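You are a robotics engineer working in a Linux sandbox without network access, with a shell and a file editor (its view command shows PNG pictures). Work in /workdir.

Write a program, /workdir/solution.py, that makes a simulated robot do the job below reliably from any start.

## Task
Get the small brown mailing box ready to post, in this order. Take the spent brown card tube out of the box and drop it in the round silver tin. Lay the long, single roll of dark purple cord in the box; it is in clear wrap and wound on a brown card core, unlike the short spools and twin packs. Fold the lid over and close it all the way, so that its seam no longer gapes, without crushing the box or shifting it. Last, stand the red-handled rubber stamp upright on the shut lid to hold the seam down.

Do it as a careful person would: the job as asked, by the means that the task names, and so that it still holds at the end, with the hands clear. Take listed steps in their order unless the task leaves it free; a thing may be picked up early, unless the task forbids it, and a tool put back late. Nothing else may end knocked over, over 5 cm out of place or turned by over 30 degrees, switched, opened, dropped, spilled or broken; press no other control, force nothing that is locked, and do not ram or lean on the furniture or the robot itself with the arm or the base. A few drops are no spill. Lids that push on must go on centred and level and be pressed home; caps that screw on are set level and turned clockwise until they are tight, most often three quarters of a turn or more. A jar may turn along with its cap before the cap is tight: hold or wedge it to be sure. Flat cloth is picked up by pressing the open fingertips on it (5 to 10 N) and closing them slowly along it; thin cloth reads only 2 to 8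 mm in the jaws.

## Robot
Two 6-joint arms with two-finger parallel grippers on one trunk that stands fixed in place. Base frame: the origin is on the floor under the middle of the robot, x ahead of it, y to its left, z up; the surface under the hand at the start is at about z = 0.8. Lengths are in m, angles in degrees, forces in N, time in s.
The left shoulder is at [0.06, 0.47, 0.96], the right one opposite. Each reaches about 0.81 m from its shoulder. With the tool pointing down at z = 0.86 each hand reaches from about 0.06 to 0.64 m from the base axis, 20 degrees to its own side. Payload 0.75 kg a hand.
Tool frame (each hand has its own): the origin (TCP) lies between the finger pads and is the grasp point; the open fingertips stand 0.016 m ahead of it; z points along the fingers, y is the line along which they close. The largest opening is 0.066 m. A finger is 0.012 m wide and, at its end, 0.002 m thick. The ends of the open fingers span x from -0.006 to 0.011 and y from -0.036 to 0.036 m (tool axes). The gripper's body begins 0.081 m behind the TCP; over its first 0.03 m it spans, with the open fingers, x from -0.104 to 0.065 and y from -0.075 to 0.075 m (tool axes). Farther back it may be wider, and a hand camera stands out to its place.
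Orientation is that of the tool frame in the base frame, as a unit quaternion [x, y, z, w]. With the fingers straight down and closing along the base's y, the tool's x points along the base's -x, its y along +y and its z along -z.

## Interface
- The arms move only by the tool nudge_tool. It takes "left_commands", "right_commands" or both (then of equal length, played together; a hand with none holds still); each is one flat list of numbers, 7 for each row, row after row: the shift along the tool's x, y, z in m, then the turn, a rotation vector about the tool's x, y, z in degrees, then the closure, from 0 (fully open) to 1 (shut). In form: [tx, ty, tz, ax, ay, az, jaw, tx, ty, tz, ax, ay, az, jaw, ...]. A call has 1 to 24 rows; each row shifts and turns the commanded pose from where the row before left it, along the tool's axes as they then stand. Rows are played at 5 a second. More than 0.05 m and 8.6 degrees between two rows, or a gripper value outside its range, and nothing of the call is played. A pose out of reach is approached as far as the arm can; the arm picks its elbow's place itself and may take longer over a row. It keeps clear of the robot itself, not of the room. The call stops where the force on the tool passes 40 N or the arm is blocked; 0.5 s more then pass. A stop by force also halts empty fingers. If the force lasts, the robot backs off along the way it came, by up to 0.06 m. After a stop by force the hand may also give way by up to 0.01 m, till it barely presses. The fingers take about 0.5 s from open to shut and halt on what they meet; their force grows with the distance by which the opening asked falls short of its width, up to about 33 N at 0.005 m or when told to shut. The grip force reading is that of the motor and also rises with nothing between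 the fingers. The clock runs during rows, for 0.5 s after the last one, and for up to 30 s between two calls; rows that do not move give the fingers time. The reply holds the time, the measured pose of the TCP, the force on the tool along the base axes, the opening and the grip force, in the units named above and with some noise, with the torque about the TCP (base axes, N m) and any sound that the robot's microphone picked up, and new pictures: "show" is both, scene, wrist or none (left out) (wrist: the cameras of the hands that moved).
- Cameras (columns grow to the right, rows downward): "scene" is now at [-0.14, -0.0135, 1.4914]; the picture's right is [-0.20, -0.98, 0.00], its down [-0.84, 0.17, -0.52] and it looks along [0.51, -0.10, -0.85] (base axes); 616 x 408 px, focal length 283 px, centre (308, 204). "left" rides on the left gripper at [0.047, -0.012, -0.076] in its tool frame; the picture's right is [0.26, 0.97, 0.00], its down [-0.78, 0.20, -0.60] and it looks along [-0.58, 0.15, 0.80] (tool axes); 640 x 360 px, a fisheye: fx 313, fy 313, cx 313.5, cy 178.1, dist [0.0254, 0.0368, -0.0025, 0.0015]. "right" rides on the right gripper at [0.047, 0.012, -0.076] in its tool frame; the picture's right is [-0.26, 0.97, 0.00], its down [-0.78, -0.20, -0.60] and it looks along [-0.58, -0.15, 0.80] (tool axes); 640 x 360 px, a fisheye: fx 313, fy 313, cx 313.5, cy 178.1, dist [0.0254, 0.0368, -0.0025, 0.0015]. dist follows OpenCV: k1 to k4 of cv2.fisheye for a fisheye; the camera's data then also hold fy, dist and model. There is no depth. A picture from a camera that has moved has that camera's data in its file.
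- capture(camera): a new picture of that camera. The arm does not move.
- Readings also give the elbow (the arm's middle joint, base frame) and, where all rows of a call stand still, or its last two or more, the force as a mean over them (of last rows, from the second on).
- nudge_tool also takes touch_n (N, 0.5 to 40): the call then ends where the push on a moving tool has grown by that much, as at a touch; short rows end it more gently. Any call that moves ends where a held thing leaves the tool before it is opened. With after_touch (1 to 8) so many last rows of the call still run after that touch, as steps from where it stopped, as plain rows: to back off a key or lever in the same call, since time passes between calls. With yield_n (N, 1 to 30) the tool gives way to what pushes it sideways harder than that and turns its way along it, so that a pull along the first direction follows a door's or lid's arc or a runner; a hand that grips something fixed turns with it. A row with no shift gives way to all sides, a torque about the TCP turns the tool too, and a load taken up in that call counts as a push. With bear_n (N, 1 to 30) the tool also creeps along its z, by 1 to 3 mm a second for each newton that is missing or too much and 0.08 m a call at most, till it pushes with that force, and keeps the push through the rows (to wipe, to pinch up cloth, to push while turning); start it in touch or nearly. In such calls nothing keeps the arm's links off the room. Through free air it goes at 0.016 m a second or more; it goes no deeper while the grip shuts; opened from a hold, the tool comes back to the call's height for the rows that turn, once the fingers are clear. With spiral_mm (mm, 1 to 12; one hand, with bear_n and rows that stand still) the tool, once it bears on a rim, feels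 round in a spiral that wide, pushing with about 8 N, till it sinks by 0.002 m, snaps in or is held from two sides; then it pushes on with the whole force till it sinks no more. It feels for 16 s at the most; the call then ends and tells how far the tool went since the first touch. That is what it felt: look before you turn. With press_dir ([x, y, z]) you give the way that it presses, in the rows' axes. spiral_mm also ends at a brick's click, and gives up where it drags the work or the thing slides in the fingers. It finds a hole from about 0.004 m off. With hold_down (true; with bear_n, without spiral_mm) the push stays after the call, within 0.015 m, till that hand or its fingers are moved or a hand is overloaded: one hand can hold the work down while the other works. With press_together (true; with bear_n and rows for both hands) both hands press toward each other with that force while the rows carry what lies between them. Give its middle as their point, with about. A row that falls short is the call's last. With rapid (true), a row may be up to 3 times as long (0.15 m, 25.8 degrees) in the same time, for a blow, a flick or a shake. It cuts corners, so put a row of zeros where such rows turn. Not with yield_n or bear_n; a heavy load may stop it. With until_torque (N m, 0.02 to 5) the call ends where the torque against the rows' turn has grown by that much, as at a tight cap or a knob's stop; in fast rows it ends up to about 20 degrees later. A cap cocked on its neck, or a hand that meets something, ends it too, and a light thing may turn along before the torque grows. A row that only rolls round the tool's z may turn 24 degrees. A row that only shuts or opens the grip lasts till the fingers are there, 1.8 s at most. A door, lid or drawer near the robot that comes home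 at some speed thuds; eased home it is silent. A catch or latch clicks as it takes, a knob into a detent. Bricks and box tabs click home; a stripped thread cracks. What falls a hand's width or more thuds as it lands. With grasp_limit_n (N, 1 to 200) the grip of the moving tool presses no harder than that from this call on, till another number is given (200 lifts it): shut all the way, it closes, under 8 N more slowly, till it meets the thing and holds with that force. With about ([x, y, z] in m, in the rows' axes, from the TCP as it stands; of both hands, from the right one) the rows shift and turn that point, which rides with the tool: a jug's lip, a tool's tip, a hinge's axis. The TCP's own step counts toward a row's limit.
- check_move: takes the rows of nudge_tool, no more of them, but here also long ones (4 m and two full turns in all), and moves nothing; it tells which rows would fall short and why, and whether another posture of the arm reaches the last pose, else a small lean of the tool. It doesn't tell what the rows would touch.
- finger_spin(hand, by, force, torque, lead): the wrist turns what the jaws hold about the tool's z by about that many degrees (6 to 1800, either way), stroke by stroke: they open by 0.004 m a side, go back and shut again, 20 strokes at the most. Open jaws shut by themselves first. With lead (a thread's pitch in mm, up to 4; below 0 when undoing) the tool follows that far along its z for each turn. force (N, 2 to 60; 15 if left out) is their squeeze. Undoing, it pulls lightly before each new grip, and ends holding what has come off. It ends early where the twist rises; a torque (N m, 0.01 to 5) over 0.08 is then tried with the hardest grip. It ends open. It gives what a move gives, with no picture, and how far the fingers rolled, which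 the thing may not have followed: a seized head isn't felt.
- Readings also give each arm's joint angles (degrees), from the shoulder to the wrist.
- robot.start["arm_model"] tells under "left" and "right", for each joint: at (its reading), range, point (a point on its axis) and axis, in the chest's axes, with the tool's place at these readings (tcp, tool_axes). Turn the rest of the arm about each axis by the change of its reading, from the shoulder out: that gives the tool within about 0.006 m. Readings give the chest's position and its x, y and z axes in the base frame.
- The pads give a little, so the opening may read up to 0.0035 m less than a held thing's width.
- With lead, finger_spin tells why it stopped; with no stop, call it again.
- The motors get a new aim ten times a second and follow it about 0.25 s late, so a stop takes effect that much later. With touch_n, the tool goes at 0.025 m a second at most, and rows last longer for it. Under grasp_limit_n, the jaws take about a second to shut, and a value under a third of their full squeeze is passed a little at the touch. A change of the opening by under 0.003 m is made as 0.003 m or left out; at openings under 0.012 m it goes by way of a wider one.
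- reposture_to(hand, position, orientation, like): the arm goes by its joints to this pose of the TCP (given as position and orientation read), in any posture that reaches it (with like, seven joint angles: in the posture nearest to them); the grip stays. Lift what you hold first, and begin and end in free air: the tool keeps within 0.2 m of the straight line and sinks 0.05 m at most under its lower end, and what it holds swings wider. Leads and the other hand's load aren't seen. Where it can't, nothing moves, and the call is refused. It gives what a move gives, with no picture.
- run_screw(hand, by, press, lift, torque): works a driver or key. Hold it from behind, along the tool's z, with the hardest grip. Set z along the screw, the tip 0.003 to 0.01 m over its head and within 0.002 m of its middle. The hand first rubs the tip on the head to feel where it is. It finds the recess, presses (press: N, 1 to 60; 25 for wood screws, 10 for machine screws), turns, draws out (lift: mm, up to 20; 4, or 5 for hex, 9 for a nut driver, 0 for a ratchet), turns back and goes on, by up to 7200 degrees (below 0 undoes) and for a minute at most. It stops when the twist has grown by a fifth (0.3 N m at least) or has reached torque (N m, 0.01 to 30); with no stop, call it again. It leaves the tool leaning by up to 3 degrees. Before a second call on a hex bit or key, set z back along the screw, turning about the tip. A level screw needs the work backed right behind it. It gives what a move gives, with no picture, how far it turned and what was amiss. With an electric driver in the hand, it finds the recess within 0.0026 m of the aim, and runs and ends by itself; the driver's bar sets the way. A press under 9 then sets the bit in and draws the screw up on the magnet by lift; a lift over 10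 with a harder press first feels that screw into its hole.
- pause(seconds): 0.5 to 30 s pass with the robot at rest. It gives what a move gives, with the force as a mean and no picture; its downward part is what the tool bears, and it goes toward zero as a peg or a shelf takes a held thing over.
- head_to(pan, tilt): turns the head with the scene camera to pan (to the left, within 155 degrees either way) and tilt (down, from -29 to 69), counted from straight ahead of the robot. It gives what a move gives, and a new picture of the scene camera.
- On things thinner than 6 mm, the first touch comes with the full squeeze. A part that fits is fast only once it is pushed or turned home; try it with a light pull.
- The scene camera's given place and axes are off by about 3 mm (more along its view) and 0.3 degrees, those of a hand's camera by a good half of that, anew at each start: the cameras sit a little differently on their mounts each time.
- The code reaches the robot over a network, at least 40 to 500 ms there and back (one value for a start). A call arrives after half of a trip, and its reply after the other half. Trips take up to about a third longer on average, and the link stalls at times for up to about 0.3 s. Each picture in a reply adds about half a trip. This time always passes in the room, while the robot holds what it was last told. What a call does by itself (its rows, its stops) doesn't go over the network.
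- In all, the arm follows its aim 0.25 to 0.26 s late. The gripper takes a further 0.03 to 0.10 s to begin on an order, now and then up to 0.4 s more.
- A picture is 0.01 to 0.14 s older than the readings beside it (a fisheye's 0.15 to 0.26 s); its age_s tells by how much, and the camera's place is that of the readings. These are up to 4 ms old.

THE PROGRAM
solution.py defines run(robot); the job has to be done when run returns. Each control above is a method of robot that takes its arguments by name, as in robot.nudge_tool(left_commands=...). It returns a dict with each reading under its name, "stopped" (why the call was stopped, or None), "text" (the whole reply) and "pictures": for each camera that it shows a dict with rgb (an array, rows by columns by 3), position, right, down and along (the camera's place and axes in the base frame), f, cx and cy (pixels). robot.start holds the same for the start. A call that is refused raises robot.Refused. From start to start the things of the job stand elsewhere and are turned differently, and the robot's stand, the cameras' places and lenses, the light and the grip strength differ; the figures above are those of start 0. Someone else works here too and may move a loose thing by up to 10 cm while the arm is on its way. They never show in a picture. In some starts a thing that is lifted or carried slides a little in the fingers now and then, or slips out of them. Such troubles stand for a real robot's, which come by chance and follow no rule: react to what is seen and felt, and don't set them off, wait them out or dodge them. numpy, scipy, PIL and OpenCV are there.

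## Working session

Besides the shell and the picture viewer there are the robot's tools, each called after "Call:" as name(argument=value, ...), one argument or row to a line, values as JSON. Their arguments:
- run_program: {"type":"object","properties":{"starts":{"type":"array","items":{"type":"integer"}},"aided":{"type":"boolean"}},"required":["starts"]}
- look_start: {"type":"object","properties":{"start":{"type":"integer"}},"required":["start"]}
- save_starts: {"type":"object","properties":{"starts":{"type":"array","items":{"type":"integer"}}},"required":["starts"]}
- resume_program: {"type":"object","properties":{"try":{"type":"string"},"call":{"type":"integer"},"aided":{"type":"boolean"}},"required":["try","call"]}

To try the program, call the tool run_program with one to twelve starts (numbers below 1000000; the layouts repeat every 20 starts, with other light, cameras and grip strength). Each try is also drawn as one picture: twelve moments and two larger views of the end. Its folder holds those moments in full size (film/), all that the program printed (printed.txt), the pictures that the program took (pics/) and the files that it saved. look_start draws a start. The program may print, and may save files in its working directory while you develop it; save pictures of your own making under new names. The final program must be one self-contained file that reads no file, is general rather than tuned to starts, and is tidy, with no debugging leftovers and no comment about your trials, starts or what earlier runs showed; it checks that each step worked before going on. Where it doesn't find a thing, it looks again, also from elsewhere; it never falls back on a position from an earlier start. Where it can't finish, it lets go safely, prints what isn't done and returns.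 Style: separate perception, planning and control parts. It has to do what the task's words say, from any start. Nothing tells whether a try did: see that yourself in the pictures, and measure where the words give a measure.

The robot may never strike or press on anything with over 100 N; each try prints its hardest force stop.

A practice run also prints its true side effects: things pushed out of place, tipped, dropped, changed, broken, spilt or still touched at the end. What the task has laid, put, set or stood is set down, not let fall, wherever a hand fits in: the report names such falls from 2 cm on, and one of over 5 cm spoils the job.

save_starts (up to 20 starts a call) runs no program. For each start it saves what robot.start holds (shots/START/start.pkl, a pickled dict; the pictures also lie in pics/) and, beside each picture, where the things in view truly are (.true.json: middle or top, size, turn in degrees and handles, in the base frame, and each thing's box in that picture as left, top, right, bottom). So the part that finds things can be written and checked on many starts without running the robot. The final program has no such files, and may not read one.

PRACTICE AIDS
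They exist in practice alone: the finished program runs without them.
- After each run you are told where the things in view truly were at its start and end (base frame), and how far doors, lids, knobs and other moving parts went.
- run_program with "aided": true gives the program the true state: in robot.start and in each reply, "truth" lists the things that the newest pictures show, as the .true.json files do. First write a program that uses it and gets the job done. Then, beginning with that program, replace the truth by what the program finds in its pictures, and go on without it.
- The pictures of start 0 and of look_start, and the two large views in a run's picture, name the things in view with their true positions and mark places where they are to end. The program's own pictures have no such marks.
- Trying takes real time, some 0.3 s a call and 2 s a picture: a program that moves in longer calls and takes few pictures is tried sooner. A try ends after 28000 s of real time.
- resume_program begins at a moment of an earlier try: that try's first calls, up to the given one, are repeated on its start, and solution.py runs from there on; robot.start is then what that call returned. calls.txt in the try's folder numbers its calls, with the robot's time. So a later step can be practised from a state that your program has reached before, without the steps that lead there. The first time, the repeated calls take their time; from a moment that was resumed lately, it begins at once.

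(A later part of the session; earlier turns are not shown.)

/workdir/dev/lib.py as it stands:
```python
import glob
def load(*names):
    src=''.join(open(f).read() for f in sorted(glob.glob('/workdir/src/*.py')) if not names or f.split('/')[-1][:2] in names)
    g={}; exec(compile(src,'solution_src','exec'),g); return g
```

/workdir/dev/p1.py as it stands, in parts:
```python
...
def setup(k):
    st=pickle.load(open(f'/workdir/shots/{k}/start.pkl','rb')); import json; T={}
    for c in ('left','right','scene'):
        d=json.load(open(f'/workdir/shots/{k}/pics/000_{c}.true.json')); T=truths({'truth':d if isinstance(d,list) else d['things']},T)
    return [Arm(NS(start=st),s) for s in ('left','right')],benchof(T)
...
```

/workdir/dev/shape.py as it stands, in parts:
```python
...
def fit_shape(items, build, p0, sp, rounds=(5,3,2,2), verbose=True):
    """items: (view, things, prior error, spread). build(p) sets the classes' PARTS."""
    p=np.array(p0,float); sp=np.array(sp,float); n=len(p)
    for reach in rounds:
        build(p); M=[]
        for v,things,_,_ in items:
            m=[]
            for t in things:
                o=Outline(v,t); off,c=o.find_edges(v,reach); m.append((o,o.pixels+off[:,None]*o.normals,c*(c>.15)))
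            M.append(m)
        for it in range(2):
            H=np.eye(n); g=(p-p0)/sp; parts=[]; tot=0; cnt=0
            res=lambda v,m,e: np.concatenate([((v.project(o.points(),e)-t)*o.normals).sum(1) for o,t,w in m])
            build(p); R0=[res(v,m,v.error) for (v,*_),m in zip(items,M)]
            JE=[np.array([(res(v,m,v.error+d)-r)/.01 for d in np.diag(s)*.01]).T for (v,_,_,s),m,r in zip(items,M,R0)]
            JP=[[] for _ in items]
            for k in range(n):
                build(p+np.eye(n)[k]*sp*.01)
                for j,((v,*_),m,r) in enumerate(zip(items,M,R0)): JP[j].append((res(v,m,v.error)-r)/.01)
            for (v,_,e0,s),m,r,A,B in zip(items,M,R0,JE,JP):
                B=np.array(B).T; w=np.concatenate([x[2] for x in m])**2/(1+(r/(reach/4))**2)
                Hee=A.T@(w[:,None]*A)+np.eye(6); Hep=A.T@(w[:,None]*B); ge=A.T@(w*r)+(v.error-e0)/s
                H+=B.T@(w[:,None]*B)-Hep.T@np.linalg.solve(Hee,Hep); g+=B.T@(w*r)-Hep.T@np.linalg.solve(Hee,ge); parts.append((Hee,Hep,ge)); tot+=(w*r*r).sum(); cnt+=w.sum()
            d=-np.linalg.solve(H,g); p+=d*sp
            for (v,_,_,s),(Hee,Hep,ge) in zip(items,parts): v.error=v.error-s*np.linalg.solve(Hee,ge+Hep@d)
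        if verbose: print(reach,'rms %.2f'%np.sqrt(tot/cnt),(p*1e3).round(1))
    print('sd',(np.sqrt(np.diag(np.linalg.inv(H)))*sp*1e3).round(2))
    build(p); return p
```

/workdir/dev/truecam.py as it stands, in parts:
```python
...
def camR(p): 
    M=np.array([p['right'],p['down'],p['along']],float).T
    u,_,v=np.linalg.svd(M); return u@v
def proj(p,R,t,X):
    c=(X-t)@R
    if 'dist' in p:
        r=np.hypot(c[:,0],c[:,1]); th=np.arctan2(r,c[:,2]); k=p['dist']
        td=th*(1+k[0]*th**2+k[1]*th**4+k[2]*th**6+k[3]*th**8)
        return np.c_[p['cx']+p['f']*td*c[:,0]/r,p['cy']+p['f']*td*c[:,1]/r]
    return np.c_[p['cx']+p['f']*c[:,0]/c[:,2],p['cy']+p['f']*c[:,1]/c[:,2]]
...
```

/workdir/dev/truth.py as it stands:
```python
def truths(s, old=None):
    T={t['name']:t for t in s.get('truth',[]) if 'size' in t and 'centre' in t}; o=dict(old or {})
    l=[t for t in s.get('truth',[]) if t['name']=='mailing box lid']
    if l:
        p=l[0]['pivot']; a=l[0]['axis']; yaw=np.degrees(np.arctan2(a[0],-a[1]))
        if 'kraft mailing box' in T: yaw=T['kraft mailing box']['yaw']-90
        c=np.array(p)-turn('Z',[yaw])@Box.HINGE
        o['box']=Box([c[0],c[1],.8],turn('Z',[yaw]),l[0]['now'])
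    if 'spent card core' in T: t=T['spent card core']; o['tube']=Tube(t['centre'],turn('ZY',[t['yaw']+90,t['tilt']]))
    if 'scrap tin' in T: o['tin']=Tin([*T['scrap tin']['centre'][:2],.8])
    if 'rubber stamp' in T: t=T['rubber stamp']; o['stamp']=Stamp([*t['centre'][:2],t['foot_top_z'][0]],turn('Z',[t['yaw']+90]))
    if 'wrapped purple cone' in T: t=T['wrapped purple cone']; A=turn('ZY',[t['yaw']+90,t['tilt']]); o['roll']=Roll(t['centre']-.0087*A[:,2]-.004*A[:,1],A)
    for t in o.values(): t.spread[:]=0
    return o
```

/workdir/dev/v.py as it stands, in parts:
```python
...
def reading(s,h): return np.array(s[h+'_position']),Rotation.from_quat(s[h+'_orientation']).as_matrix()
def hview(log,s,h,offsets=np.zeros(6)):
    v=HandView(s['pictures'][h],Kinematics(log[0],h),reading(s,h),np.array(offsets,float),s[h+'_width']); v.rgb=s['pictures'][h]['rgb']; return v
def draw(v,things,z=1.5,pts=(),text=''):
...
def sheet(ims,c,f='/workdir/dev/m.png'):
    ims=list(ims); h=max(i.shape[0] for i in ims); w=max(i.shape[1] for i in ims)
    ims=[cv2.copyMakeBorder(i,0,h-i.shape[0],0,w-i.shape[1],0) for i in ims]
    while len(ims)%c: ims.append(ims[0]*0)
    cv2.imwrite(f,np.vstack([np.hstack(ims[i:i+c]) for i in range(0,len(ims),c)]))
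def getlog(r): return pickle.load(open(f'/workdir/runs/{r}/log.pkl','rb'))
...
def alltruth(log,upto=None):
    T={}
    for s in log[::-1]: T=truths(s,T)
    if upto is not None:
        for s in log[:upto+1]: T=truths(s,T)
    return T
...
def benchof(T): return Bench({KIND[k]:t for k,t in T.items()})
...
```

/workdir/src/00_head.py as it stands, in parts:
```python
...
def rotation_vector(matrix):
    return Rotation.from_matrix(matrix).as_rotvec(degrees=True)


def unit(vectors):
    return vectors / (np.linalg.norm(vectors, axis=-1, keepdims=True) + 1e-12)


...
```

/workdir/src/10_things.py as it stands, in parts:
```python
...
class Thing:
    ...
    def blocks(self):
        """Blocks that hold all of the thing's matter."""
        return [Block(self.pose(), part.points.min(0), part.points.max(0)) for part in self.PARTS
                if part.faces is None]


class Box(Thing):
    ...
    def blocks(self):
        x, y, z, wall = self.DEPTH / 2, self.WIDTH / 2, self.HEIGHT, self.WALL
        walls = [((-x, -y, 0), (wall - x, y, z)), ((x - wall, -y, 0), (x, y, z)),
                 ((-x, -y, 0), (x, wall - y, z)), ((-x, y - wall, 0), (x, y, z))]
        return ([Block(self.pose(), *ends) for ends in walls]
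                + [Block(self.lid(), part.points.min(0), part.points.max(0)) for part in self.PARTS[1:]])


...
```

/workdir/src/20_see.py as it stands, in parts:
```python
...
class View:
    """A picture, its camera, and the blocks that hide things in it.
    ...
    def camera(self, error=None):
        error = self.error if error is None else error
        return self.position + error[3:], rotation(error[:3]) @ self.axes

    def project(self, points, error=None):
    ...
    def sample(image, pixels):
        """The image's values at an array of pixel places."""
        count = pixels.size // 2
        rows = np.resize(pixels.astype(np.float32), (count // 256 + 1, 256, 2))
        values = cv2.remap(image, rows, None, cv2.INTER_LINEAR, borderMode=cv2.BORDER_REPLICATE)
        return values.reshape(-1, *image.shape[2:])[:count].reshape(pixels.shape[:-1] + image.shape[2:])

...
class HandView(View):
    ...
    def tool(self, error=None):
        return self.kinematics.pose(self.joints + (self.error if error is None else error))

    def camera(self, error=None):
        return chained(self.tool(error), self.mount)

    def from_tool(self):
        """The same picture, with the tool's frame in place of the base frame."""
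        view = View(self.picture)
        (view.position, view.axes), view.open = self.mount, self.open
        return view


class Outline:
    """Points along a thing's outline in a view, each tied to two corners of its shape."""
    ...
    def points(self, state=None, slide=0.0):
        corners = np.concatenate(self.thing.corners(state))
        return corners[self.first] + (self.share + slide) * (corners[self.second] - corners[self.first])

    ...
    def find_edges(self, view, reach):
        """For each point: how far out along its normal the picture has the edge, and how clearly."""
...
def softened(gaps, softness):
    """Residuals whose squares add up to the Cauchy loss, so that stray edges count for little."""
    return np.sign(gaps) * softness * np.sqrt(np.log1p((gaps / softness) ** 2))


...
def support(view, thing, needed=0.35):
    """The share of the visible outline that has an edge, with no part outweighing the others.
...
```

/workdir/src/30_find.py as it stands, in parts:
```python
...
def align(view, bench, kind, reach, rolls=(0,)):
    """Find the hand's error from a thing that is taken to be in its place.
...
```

View /workdir/dev/m.png

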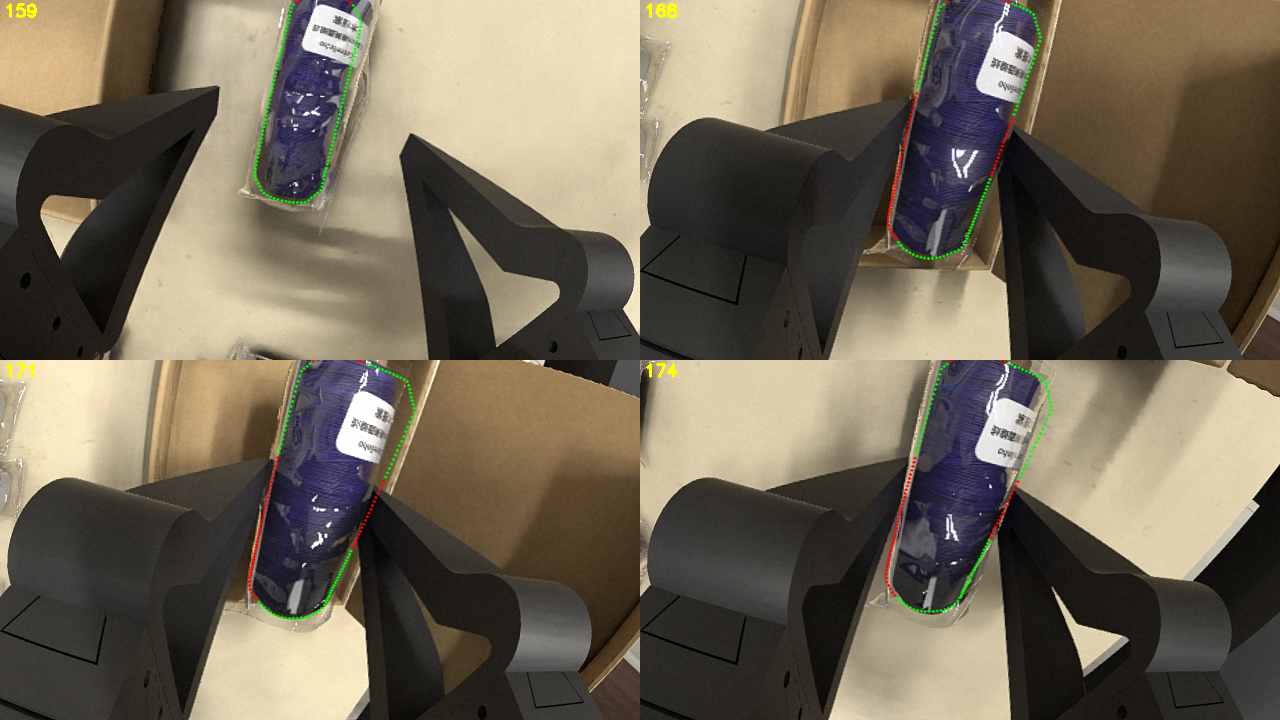

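```bash
cd /workdir/dev; cat > q1.py <<'E'
from v import *
def att(s,h): return (Rotation.from_matrix(reading(s,h)[1]@np.diag([-1.,1,-1])).as_euler('ZYX',degrees=True)*[1,-1,1]).round()
for r in ('012_start1','007_start0','008_start0','008_start5'):
  log=getlog(r); print(r)
  for i,s in enumerate(log):
    if i and s['left_width']<log[i-1]['left_width']-.01 and 'left_commands' in s['call'][1]:
      for s in log[i-1:i+2]:
        t=[t for t in s.get('truth',[]) if t['name']=='wrapped purple cone']
        print(i,np.round(s['left_position'],4),att(s,'left'),s['left_width'],np.round(s['left_force']),np.round(s['left_torque'],1),t and list(t[0][k] for k in ('centre','yaw','tilt')))
      print()
E
python3 q1.py
```

```text
012_start1
39 [0.4361 0.1712 0.8187] [-1. 19. -1.] 0.0658 [ 6. -8.  9.] [ 0.5 -0.  -0. ] [[0.444, 0.176, 0.815], -90.0, 91]
39 [0.4366 0.1802 0.818 ] [-0. 18. -0.] 0.0407 [ 4. -0. 12.] [0.8 0.3 0.2] [[0.444, 0.18, 0.814], -89.0, 91]
39 [0.4349 0.1817 0.835 ] [ 0. 17.  0.] 0.0407 [-1.  1. -9.] [-0.2 -0.3 -0.1] [[0.442, 0.182, 0.831], -88.0, 91]

64 [0.4396 0.1842 0.819 ] [-5. 19. -1.] 0.066 [-10.   8.   3.] [-0.2 -0.3 -0. ] [[0.448, 0.188, 0.814], -94.0, 91]
64 [0.4404 0.1865 0.8185] [-5. 19. -1.] 0.0426 [-3.  2.  8.] [0.6 0.3 0.1] [[0.448, 0.185, 0.815], -94.0, 91]
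64 [0.439  0.1877 0.837 ] [-5. 18. -1.] 0.0423 [ -2.   0. -10.] [-0.2 -0.3 -0.1] [[0.447, 0.187, 0.833], -94.0, 92]

86 [0.4553 0.1861 0.8188] [-1. 19. -1.] 0.066 [-9.  7.  5.] [0.3 0.3 0.1] [[0.465, 0.192, 0.814], -90.0, 91]
86 [0.4572 0.186  0.8193] [-0. 19. -1.] 0.043 [-11.   8.   2.] [-0.3 -0.3 -0.1] [[0.464, 0.185, 0.815], -89.0, 91]
86 [0.4564 0.1862 0.838 ] [-0. 18. -1.] 0.043 [-0.  0. -9.] [-0.2 -0.3 -0.1] [[0.464, 0.185, 0.834], -89.0, 92]

110 [0.4579 0.1845 0.8186] [-1. 19. -1.] 0.066 [-11.   7.   9.] [0.5 0.4 0.3] [[0.466, 0.189, 0.815], -91.0, 91]
110 [0.4609 0.1854 0.8186] [-1. 19. -1.] 0.0437 [-10.  11.   4.] [-0.2 -0.2 -0.1] [[0.467, 0.184, 0.816], -91.0, 91]
110 [0.46   0.1859 0.8343] [-1. 18. -1.] 0.0437 [ -1.   0. -10.] [-0.2 -0.3 -0.1] [[0.466, 0.185, 0.831], -91.0, 92]

134 [0.4602 0.191  0.819 ] [-1. 19. -1.] 0.0653 [-8.  8.  4.] [-0.2 -0.3 -0.2] [[0.469, 0.194, 0.814], -91.0, 91]
134 [0.4614 0.1977 0.8183] [-1. 18. -1.] 0.0407 [-7. 10.  9.] [ 0.5  0.  -0.1] [[0.469, 0.198, 0.814], -89.0, 91]
134 [0.4582 0.1985 0.8328] [-1. 17. -0.] 0.0391 [ -1.   0. -10.] [-0.2 -0.3 -0.1] [[0.466, 0.199, 0.831], -87.0, 92]

164 [0.3858 0.1405 0.8172] [ -1. -20.  -2.] 0.0658 [ 12. -10.  18.] [ 1.   0.3 -0.1] [[0.39, 0.147, 0.814], -91.0, 91]
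164 [0.3865 0.1492 0.8163] [ -1. -21.  -0.] 0.0412 [-7. 11. 17.] [ 0.8  0.4 -0.2] [[0.39, 0.15, 0.814], -92.0, 91]
164 [0.3851 0.151  0.8284] [ -1. -21.   0.] 0.0334 [ 6. -5. -6.] [-0.   0.1  0. ] [[0.388, 0.155, 0.819], -90.0, 95]

007_start0
23 [0.4515 0.1754 0.8208] [-13.  19.   4.] 0.0658 [ 3. -2.  9.] [0.  0.4 0. ] [[0.444, 0.176, 0.815], -90.0, 91]
23 [0.4502 0.172  0.8198] [-13.  20.   3.] 0.0395 [ 1. -4.  4.] [-0.3  0.   0. ] [[0.443, 0.176, 0.815], -91.0, 91]
23 [0.4506 0.1752 0.8729] [-13.  19.   4.] 0.0393 [-1.  1. -9.] [-0.2 -0.2 -0.1] [[0.444, 0.179, 0.868], -92.0, 92]

008_start0
28 [0.4072 0.1142 0.9452] [-90.  20.  -1.] 0.066 [-13.  12.  -3.] [ 0.1 -0.  -0. ] [[0.444, 0.176, 0.815], -90.0, 91]
28 [0.4074 0.112  0.945 ] [-90.  20.  -0.] 0.0004 [-7.  6. -1.] [-0.1  0.   0.1] [[0.444, 0.176, 0.815], -90.0, 91]
28 [ 0.4051 -0.0045  0.8463] [-94.  21.  -7.] 0.0004 [-18.  20.  -0.] [-0.1 -0.3  0. ] [[0.444, 0.176, 0.815], -90.0, 91]

43 [0.5039 0.1972 0.8206] [-167.   18.    1.] 0.0658 [ 18. -10.  -1.] [ 0.   0.3 -0.1] [[0.497, 0.198, 0.812], 103.0, 91]
43 [0.5037 0.1972 0.8206] [-167.   18.    1.] 0.0429 [ 3. -1. -0.] [-0.1 -0.1 -0. ] [[0.497, 0.198, 0.812], 103.0, 91]
43 [0.5035 0.1987 0.8707] [-165.   19.    0.] 0.0429 [-4.  2. -9.] [-0.1 -0.4  0.1] [[0.497, 0.2, 0.863], 104.0, 92]

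008_start5
28 [0.4075 0.2172 0.9458] [-90.  20.  -0.] 0.066 [-10.   7.   0.] [ 0.3  0.3 -0.2] [[0.444, 0.276, 0.815], -90.0, 91]
28 [0.4085 0.2152 0.9458] [-90.  20.  -0.] 0.0 [-1.  2.  1.] [ 0.   0.4 -0.1] [[0.444, 0.276, 0.815], -90.0, 91]
28 [0.3798 0.0707 0.8555] [-102.   23.   -7.] 0.0 [-10.  11.   3.] [ 0.3  0.3 -0.2] [[0.444, 0.276, 0.815], -90.0, 91]

40 [0.4402 0.2507 0.8285] [-4. 20. -0.] 0.0656 [-9.  4.  5.] [0.3 0.3 0.1] [[0.445, 0.271, 0.814], -93.0, 91]
40 [0.4431 0.2497 0.8294] [-5. 20. -0.] 0.0352 [-7.  6.  2.] [-0.3 -0.2 -0.1] [[0.443, 0.256, 0.815], -96.0, 92]
40 [0.4363 0.2498 0.8858] [-5. 19.  0.] 0.0317 [  0.   0. -10.] [-0.2 -0.3 -0.1] [[0.436, 0.257, 0.867], -93.0, 93]
```

```bash
cd /workdir/dev; cat truecam.py | head -50; cat > q3.py <<'E'
from v import *
ims=[]
for r,i,h in (('012_start1',32,'left'),('012_start1',24,'right'),('007_start0',18,'left'),('008_start5',27,'left'),('006_start2',26,'left'),('006_start2',5,'right')):
    log=getlog(r); v=hview(log,log[i],h); rgb=v.rgb; t=v.from_tool(); t.rgb=rgb; w=log[i][h+'_width']
    print(r,h,v.mount[0].round(4),rotation_vector(v.mount[1]).round(2),v.focal,v.centre,w)
    z=6; im=cv2.resize(rgb[...,::-1],None,fx=z,fy=z,interpolation=cv2.INTER_CUBIC); im=(255*(im/255.)**.6).astype(np.uint8)
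    crops=[]
    for s in (-1,1):
        for x in (-.006,-.002,0,.007,.011):
            for y in (w/2,w/2+.003):
                q=t.project(np.array([x,s*y,.016])); cv2.circle(im,tuple(np.round((q+.5)*z-.5).astype(int)),3,(0,255,0) if x else (0,0,255),-1)
        c=np.round(t.project(np.array([0,s*w/2,.016]))*z).astype(int); crops.append(im[c[1]-130:c[1]+170,c[0]-160:c[0]+160])
    ims.append(np.hstack(crops))
sheet(ims,2)
E
python3 q3.py
```

```text
import pickle,sys,numpy as np,itertools
from scipy.spatial.transform import Rotation as Rot
from scipy.optimize import least_squares
def camR(p): 
    M=np.array([p['right'],p['down'],p['along']],float).T
    u,_,v=np.linalg.svd(M); return u@v
def proj(p,R,t,X):
    c=(X-t)@R
    if 'dist' in p:
        r=np.hypot(c[:,0],c[:,1]); th=np.arctan2(r,c[:,2]); k=p['dist']
        td=th*(1+k[0]*th**2+k[1]*th**4+k[2]*th**6+k[3]*th**8)
        return np.c_[p['cx']+p['f']*td*c[:,0]/r,p['cy']+p['f']*td*c[:,1]/r]
    return np.c_[p['cx']+p['f']*c[:,0]/c[:,2],p['cy']+p['f']*c[:,1]/c[:,2]]
SG=np.array(list(itertools.product([-.5,.5],repeat=3)))
def corners(t):
    if 'size' not in t or 'centre' not in t: return None
    if t['tilt']<=1: R=Rot.from_euler('z',t['yaw'],degrees=True).as_matrix()
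    elif t['name'] in('wrapped purple cone','navy twin pack') and abs(t['tilt']-90)<2: R=Rot.from_euler('ZX',[t['yaw'],t['tilt']],degrees=True).as_matrix()
    else: return None
    return np.array(t['centre'])+(SG*t['size'])@R.T
def fit(p,things,verbose=False):
    R0,t0=camR(p),np.array(p['position'],float)
    L=[(corners(t),np.array(t['box']),t['name']) for t in things if 'box' in t and corners(t) is not None]
    if len(L)<2: return None
    def res(x):
        R=Rot.from_rotvec(x[:3]).as_matrix()@R0
        o=[]
        for X,b,_ in L:
            u=proj(p,R,t0+x[3:],X); o+=list(np.r_[u.min(0),u.max(0)]-b)
        return np.r_[o,x[3:]/0.03]
    r=least_squares(res,np.zeros(6),loss='soft_l1',f_scale=1,x_scale=[.01]*3+[.003]*3)
    if verbose:
        for i,l in enumerate(L): print('   ',l[2],r.fun[4*i:4*i+4].round(1))
    return r.x,np.sqrt(np.mean(r.fun[:-3]**2)),len(L)
if __name__=='__main__':
    log=pickle.load(open(sys.argv[1],'rb'))
    for i,s in enumerate(log):
        if len(s['pictures'])!=1: continue
        c,p=list(s['pictures'].items())[0]
        tr=s['truth']; tr=tr['things'] if isinstance(tr,dict) else tr
        f=fit(p,tr,verbose=len(sys.argv)>2)
        if f is None: continue
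        x,e,n=f
        if c=='scene' or c+'_position' not in s: print(i,c,np.degrees(x[:3]).round(2),(x[3:]*1000).round(1),round(e,2),n); continue
        tcp=np.array(s[c+'_position']); Rt=Rot.from_quat(s[c+'_orientation']).as_matrix()
        dt=x[3:]+Rot.from_rotvec(x[:3]).apply(tcp-p['position'])-(tcp-p['position'])
        print(i,c,tcp.round(2),'rot',np.degrees(x[:3]).round(1),'tool',np.degrees(Rt.T@x[:3]).round(1),'cam',(x[3:]*1000).round(0),'tcp',(dt*1000).round(0),'rms',round(e,2),n,np.round(s[c+'_joint angles']).astype(int))
012_start1 left [ 0.0463 -0.0127 -0.0748] [-31.   -23.87  72.5 ] 313.0 [313.  177.6] 0.066
012_start1 right [ 0.0476  0.0121 -0.075 ] [-25.74 -33.23 100.83] 313.0 [313.  177.6] 0.066
007_start0 left [ 0.0479 -0.0122 -0.0751] [-31.2  -24.04  72.42] 313.0 [313.  177.6] 0.066
008_start5 left [ 0.0468 -0.0123 -0.0746] [-31.28 -23.77  72.49] 313.0 [313.  177.6] 0.066
006_start2 left [ 0.0475 -0.0137 -0.075 ] [-31.21 -23.96  72.46] 313.0 [313.  177.6] 0.0659
006_start2 right [ 0.0466  0.0126 -0.0752] [-25.66 -33.34 100.87] 313.0 [313.  177.6] 0.0659
```

View /workdir/dev/m.png

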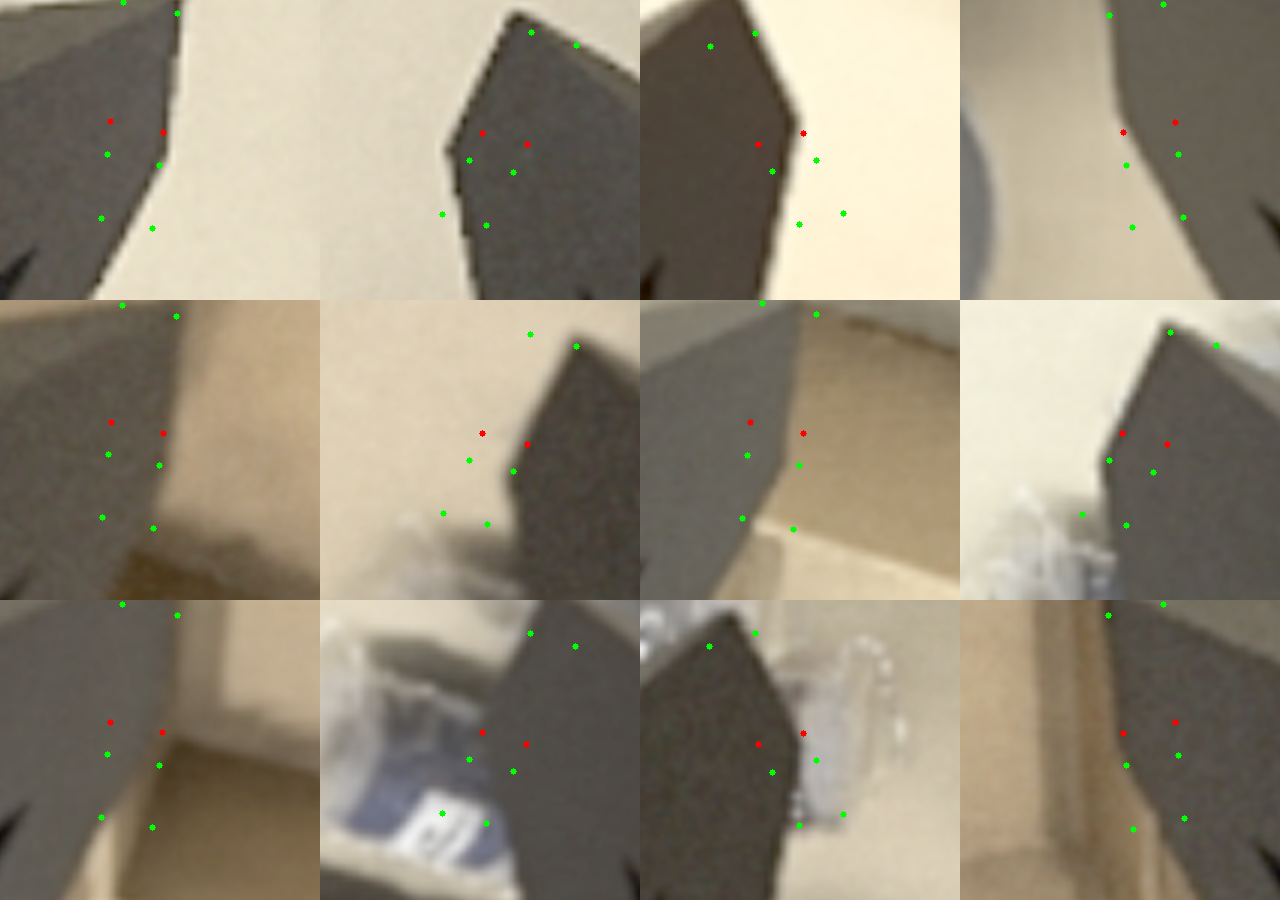

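```bash
cd /workdir/dev; python3 truecam.py ../runs/012_start1/log.pkl | head -24; cat > q4.py <<'E'
from v import *
log=getlog('012_start1')
for i in (5,27):
  h='left' if i>25 else 'right'
  for sp in (1,3):
    v=hview(log,log[i],h); v.spread=np.array([1.2,1.2,1.5,2,2,3.])*sp; B=benchof(alltruth(log,i)); S=align(v,B,Box,.03,(-8,-4,0,4,8))
    print(i,S.rating,S.error.round(1),'cam',((v.camera(S.error)[0]-v.camera()[0])*1e3).round(1),'tcp',((v.tool(S.error)[0]-v.tool()[0])*1e3).round(1),rotation_vector(v.tool(S.error)[1]@v.tool()[1].T).round(1),S.thing.state.round(4))
E
python3 q4.py
```

```text
5 0.9371470204960012 [ 0.1  0.1 -0.7 -0.2  0.8  2.1] cam [-2.   0.1  3.3] tcp [-0.7  0.3  2.9] [-0.5  0.5 -1.6] [  0.3899  -0.0001   0.8      0.       0.      -1.4292 109.0814]
5 0.9341436733113383 [ 0.1  0.8 -2.1 -0.3  1.7  1.6] cam [0.1 1.5 3.8] tcp [0.6 1.2 3.3] [-0.7  0.6 -0.9] [  0.3899  -0.       0.8      0.       0.      -0.7719 109.0402]
27 0.7916133162612037 [-0.2 -0.3 -1.2  0.5  1.9 -3.1] cam [-4.4  1.8  9.5] tcp [-2.2  2.   8.8] [0.9 0.4 2.6] [  0.3898   0.0003   0.8      0.       0.       1.0916 106.655 ]
27 0.8351549120456173 [ 0.   0.9 -3.5  0.7  3.2 -2.3] cam [ 0.6  0.9 10.6] tcp [2.1 1.6 9.6] [1.1 0.2 1.9] [  0.3899   0.0001   0.8      0.       0.       0.9589 104.0518]
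```

```bash
cd /workdir/dev; python3 - <<'E'
from v import *
log=getlog('012_start1')
for t in log[27]['truth'][:30]: print(t)
print(log[27]['text'])
print({k:v for k,v in log[27]['pictures']['left'].items() if k!='rgb'})
E
ls ../runs/012_start1 ../runs/012_start1/pics | head -20
```

```text
{'name': 'spent card core', 'centre': [0.319, -0.157, 0.825], 'size': [0.023, 0.023, 0.042], 'yaw': -169.0, 'tilt': 0, 'foot_top_z': [0.804, 0.846]}
{'name': 'scrap tin', 'top': [0.327, -0.153, 0.804], 'size': [0.049, 0.049], 'yaw': 58.0}
{'name': 'wrapped purple cone', 'centre': [0.444, 0.176, 0.815], 'size': [0.046, 0.033, 0.108], 'yaw': -90.0, 'tilt': 91, 'foot_top_z': [0.798, 0.833]}
{'name': 'mailing box', 'top': [0.39, 0.0, 0.804], 'size': [0.134, 0.098], 'yaw': 90.0}
{'name': 'mailing box lid', 'centre': [0.318, 0.0, 0.901], 'handles': [[0.31, 0.0, 0.946]], 'moves': 'turns', 'axis': [0.0, -1.0, 0.0], 'pivot': [0.338, 0.0, 0.843], 'now': 110.1, 'shut_open': [0.0, 115.0]}
{'name': 'rubber stamp', 'centre': [0.267, -0.297, 0.839], 'size': [0.062, 0.03, 0.078], 'yaw': 113.0, 'tilt': 0, 'foot_top_z': [0.8, 0.878], 'handles': [[0.267, -0.297, 0.86]]}
{'name': 'mailing box top', 'top': [0.314, 0.0, 0.905], 'size': [0.12, 0.07], 'yaw': 90.0}
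{'name': 'kraft mailing box', 'centre': [0.39, 0.0, 0.821], 'size': [0.14, 0.104, 0.042], 'yaw': 90.0, 'tilt': 0, 'foot_top_z': [0.8, 0.842]}
{'name': 'jade blue cord spool', 'centre': [0.603, 0.059, 0.922], 'size': [0.029, 0.029, 0.044], 'yaw': -90.0, 'tilt': 40, 'foot_top_z': [0.895, 0.948]}
{'name': 'whale-fall blue cord spool', 'centre': [0.603, 0.089, 0.922], 'size': [0.029, 0.029, 0.044], 'yaw': -90.0, 'tilt': 40, 'foot_top_z': [0.895, 0.948]}
{'name': 'prussian blue cord spool', 'centre': [0.603, 0.118, 0.922], 'size': [0.029, 0.029, 0.044], 'yaw': -90.0, 'tilt': 40, 'foot_top_z': [0.895, 0.948]}
{'name': 'iceland blue cord spool', 'centre': [0.603, 0.148, 0.922], 'size': [0.029, 0.029, 0.044], 'yaw': -90.0, 'tilt': 40, 'foot_top_z': [0.895, 0.948]}
{'name': 'kraft sample tray', 'centre': [0.62, 0.08, 0.944], 'size': [0.173, 0.105, 0.038], 'yaw': -90.0, 'tilt': 50, 'foot_top_z': [0.892, 0.997]}
{'name': 'wrapped striped spool', 'centre': [0.557, 0.032, 0.813], 'size': [0.027, 0.027, 0.06], 'yaw': -106.0, 'tilt': 90, 'foot_top_z': [0.8, 0.827]}
{'name': 'moonlight blue cord spool', 'centre': [0.632, 0.088, 0.956], 'size': [0.029, 0.029, 0.044], 'yaw': -90.0, 'tilt': 40, 'foot_top_z': [0.929, 0.982]}
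{'name': 'wave blue cord spool', 'centre': [0.632, 0.118, 0.956], 'size': [0.029, 0.029, 0.044], 'yaw': -90.0, 'tilt': 40, 'foot_top_z': [0.929, 0.982]}
clock: 84.4
left_position: [0.4202, 0.0697, 0.9723]
left_orientation: [0.863, 0.498, -0.075, 0.043]
left_force: [-15.4, 15.0, -3.8]
left_mean force: [-15.41, 16.26, -4.51]
left_torque: [0.16, 0.06, 0.02]
left_width: 0.066
left_finger_force: 0.1
left_joint angles: [44.5, 37.2, 0.0, 51.5, 9.5, 88.8, -75.5]
left_elbow: [0.2232, 0.31, 1.163]
right_position: [0.2188, -0.4503, 1.0481]
right_orientation: [-0.006, 1.0, 0.012, 0.003]
right_force: [6.4, 2.5, 2.1]
right_mean force: [8.12, 2.27, 3.04]
right_torque: [0.02, -0.19, -0.04]
right_width: 0.066
right_finger_force: 0.0
right_joint angles: [5.3, -38.8, 0.0, 125.6, 1.4, 92.6, 4.6]
right_elbow: [-0.0811, -0.483, 1.231]
left joints allow a turn about the tool's z of: [100.0, -250.0]
chest position: [0.0, -0.0002, 0.9602]
chest axes: [[1.0, 0.0, 0.0], [0.0, 1.0, 0.0], [0.0, 0.0, 1.0]]
head pan, tilt: [-0.1, 52.0]
{'position': array([0.4398, 0.1272, 1.038 ]), 'right': array([ 0.963 , -0.2652, -0.0465]), 'down': array([-0.1516, -0.6766,  0.7206]), 'along': array([-0.2225, -0.687 , -0.6918]), 'f': 313.0, 'cx': 313.5, 'cy': 178.1, 'fy': 313.0, 'dist': array([ 0.0254,  0.0368, -0.0025,  0.0015]), 'model': 'fisheye', 'age_s': 0.178}
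../runs/012_start1:
calls.txt
film
film.png
log.pkl
out.txt
pics
printed.txt
solution.py

../runs/012_start1/pics:
000_left.json
000_left.png
000_right.json
000_right.png
000_scene.json
000_scene.png
004_scene.json
004_scene.png
007_right.json
```

```bash
cd /workdir/dev; cat > q4.py <<'E'
from v import *
def joint(v,things,reaches=(8,6,4,3,2,2)):
    # free 6-dof camera
    w=View(v.picture); w.open=v.open; w.rgb=v.rgb; w.position,w.axes=v.camera(); 
    for reach in reaches:
        O=[]
        for t in things:
            w.screens=[b for o in things if o is not t for b in o.blocks()]
            o=Outline(w,t); off,cl=o.find_edges(w,reach); O.append((o,o.pixels+off[:,None]*o.normals,cl*(cl>.2)))
        f=lambda x: np.concatenate([c*softened(((w.project(o.points(),x*[1,1,1,.003,.003,.003])-tg)*o.normals).sum(1),reach/4) for o,tg,c in O])
        w.error=least_squares(f,w.error/[1,1,1,.003,.003,.003]).x*[1,1,1,.003,.003,.003]
    w.screens=[]
    return w
if __name__=='__main__':
  log=getlog('012_start1'); ims=[]
  for i,h in ((5,'right'),(27,'left'),(52,'left'),(32,'left')):
    v=hview(log,log[i],h); c0=v.camera()[0]; v.spread=np.array([1.2,1.2,1.5,2,2,3.]); B=benchof(alltruth(log,i)); 
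    if i<30: v.error=align(v,B,Box,.03,(-8,-4,0,4,8)).error
    else: v.error=np.array([-0.2,-0.3,-1.2,0.5,1.9,-2.])
    w=joint(v,list(B.values())); print(i,((w.camera()[0]-c0)*1e3).round(1),((v.camera()[0]-c0)*1e3).round(1),[round(support(w,t),2) for t in B.values()]); ims.append(draw(w,B.values(),1.5))
  sheet(ims,2)
E
python3 q4.py
```

```text
5 [2.3 2.1 3.4] [-2.   0.1  3.3] [np.float64(0.9), np.float64(0.78), np.float64(0.37), np.float64(0.0), np.float64(0.4)]
27 [-6.2 -2.1 15.9] [-4.4  1.8  9.5] [np.float64(0.77), np.float64(0.49), np.float64(0.51), np.float64(0.84), np.float64(0.0)]
52 [-2.8  8.1  9.2] [-0.6 -1.5  8.1] [np.float64(0.81), np.float64(0.58), np.float64(0.43), np.float64(0.58), np.float64(0.56)]
32 [ 0.2 -1.8 10.9] [ 2.  -2.8  7.4] [np.float64(0.11), np.float64(0.0), np.float64(0.0), np.float64(0.0), np.float64(0.74)]
```

View /workdir/dev/m.png

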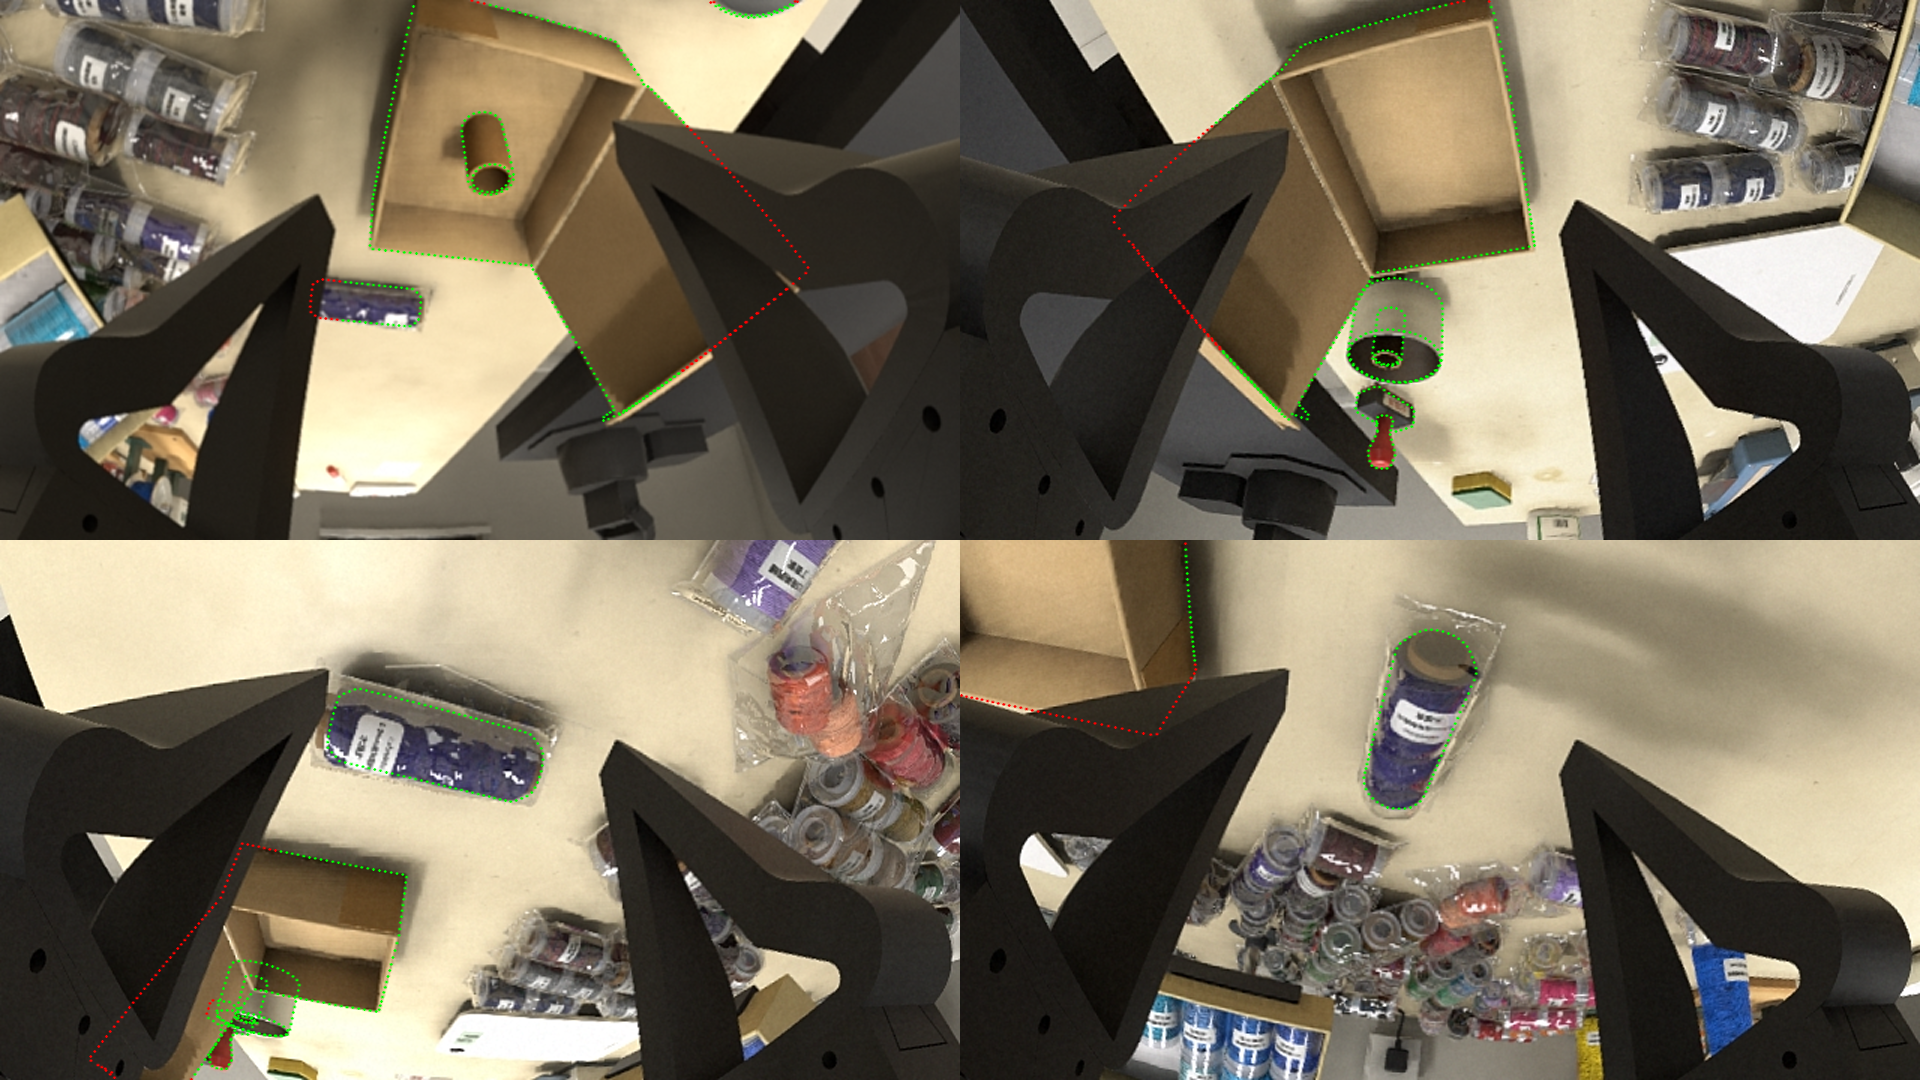

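```bash
cd /workdir/dev; cat > q5.py <<'E'
from v import *
import json
from truecam import corners as tc, camR, proj
def tips(v,w):
    # fit a shift of the mount so that the finger edges agree with the picture
    g=cv2.GaussianBlur(v.rgb.astype(np.float32).mean(2),(0,0),.7); out=[]
    for s in (-1,1):
        q=v.project(np.array([[x,s*w/2,.016] for x in np.linspace(.001,.006,6)])); n=unit(v.project(np.array([.003,0,.016]))-q.mean(0))
        o=np.arange(-10,10.1,.25); prof=View.sample(g,q[:,None]+o[:,None]*n).mean(0); d=np.diff(prof); k=d.argmax(); ww=d[max(k-5,0):k+6].clip(0)**2
        out.append(((o[:-1]+.125)[max(k-5,0):k+6]@ww/ww.sum()))
    sep=np.linalg.norm(np.subtract(*v.project(np.array([[.003,s*w/2,.016] for s in(-1,1)]))))
    return -sum(out)/sep*100,out
for k in range(20):
  st=pickle.load(open(f'/workdir/shots/{k}/start.pkl','rb'))
  for h in ('left','right'):
    p=st['pictures'][h]; d=json.load(open(f'/workdir/shots/{k}/pics/000_{h}.true.json')); d=d if isinstance(d,list) else d['things']
    L=[(tc(t),np.array(t['box'])) for t in d if 'box' in t and tc(t) is not None]
    L=[(X,b) for X,b in L if b.min()>0 and b[2]<639 and b[3]<359]
    R0,t0=camR(p),np.array(p['position'])
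    def res(x):
        pp=dict(p,f=p['f']*(1+x[6])); R=Rotation.from_rotvec(x[:3]).as_matrix()@R0
        return np.r_[np.concatenate([np.r_[u.min(0),u.max(0)]-b for X,b in L for u in [proj(pp,R,t0+x[3:6],X)]]),x[3:6]/.03,x[6]/.1]
    v=hview([st],st,h); t=v.from_tool(); t.rgb=v.rgb
    if len(L)<3: print(k,h,len(L),np.round(tips(t,.066)[0],1)); continue
    r=least_squares(res,np.zeros(7),loss='soft_l1',x_scale=[.01]*3+[.003]*3+[.01]); C=np.linalg.inv(r.jac.T@r.jac)
    print(k,h,len(L),'tipscale %.1f'%tips(t,.066)[0],'f %.1f+-%.1f'%(r.x[6]*100,C[6,6]**.5*100),(r.x[3:6]*1e3).round(0),'rms %.2f'%np.sqrt(np.mean(r.fun**2)))
E
python3 q5.py
```

```text
0 left 2 2.0
0 right 3 tipscale -2.9 f -18.5+-5.3 [ 30.  22. -60.] rms 2.83
1 left 3 tipscale -3.0 f -20.2+-4.8 [ 25. -45. -57.] rms 9.01
1 right 1 -0.6
2 left 3 tipscale -0.7 f -8.1+-7.2 [ 79. -71.   7.] rms 4.08
2 right 4 tipscale -0.0 f -6.6+-6.0 [41. 15. -4.] rms 8.93
3 left 3 tipscale -1.7 f -5.1+-7.0 [ 78. -70.   5.] rms 5.05
3 right 5 tipscale -0.9 f 7.2+-5.1 [-58.  -3.   9.] rms 6.90
4 left 4 tipscale -3.9 f -6.0+-6.7 [-30.  10. -17.] rms 13.11
4 right 5 tipscale -1.1 f 3.9+-5.5 [-12.   4.  20.] rms 5.07
5 left 4 tipscale 1.0 f -0.2+-5.7 [-13.  -2.  13.] rms 3.36
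5 right 5 tipscale -0.6 f 5.9+-5.6 [-21.   6.  39.] rms 7.87
6 left 4 tipscale -0.1 f -1.5+-5.8 [ -2. -11.   5.] rms 3.12
6 right 5 tipscale 0.1 f 31.1+-7.8 [-56. -40. 108.] rms 5.34
7 left 2 0.4
7 right 5 tipscale -0.0 f 6.6+-6.2 [-81.   9.  -2.] rms 8.68
8 left 3 tipscale -1.0 f -17.4+-7.8 [  6. -16. -70.] rms 2.94
8 right 5 tipscale -2.3 f 1.1+-3.6 [27. -5. 27.] rms 8.51
9 left 4 tipscale -1.0 f 1.0+-6.1 [-42. -18.  13.] rms 3.95
9 right 6 tipscale 1.1 f 0.8+-8.1 [49.  0. 37.] rms 9.48
10 left 1 0.7
10 right 3 tipscale -5.1 f -8.0+-9.1 [99. 15. 39.] rms 7.52
11 left 4 tipscale 1.2 f -4.9+-6.9 [-20.  -5. -18.] rms 9.54
11 right 4 tipscale -0.1 f 0.6+-7.3 [112. -32.  33.] rms 8.72
12 left 5 tipscale 3.0 f -9.9+-6.9 [ 14. -19. -23.] rms 16.47
12 right 3 tipscale -1.0 f -21.0+-4.5 [ 83.  70. -33.] rms 4.01
13 left 3 tipscale -4.6 f -6.4+-7.1 [ 79. -69.  -0.] rms 4.13
13 right 3 tipscale -3.5 f 13.1+-11.5 [-18.  30.  69.] rms 5.03
14 left 2 0.9
14 right 5 tipscale -1.1 f -3.4+-3.5 [-113.   22.  -78.] rms 10.50
15 left 3 tipscale 1.0 f -18.3+-7.4 [ 11. -29. -61.] rms 4.32
15 right 4 tipscale -0.1 f -16.6+-3.7 [-23.  18. -86.] rms 11.30
16 left 4 tipscale 1.9 f -7.2+-6.6 [  4.   3. -16.] rms 14.76
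16 right 2 1.8
17 left 2 4.6
17 right 4 tipscale 0.8 f -3.4+-7.7 [45. 16. 21.] rms 7.16
18 left 1 -2.7
18 right 3 tipscale -0.9 f 15.5+-15.9 [ 34. -14.  96.] rms 9.04
19 left 3 tipscale 0.1 f -10.7+-8.2 [ 12. -37. -37.] rms 4.09
19 right 4 tipscale 3.8 f 21.5+-11.3 [ 34. -14. 129.] rms 12.24
```

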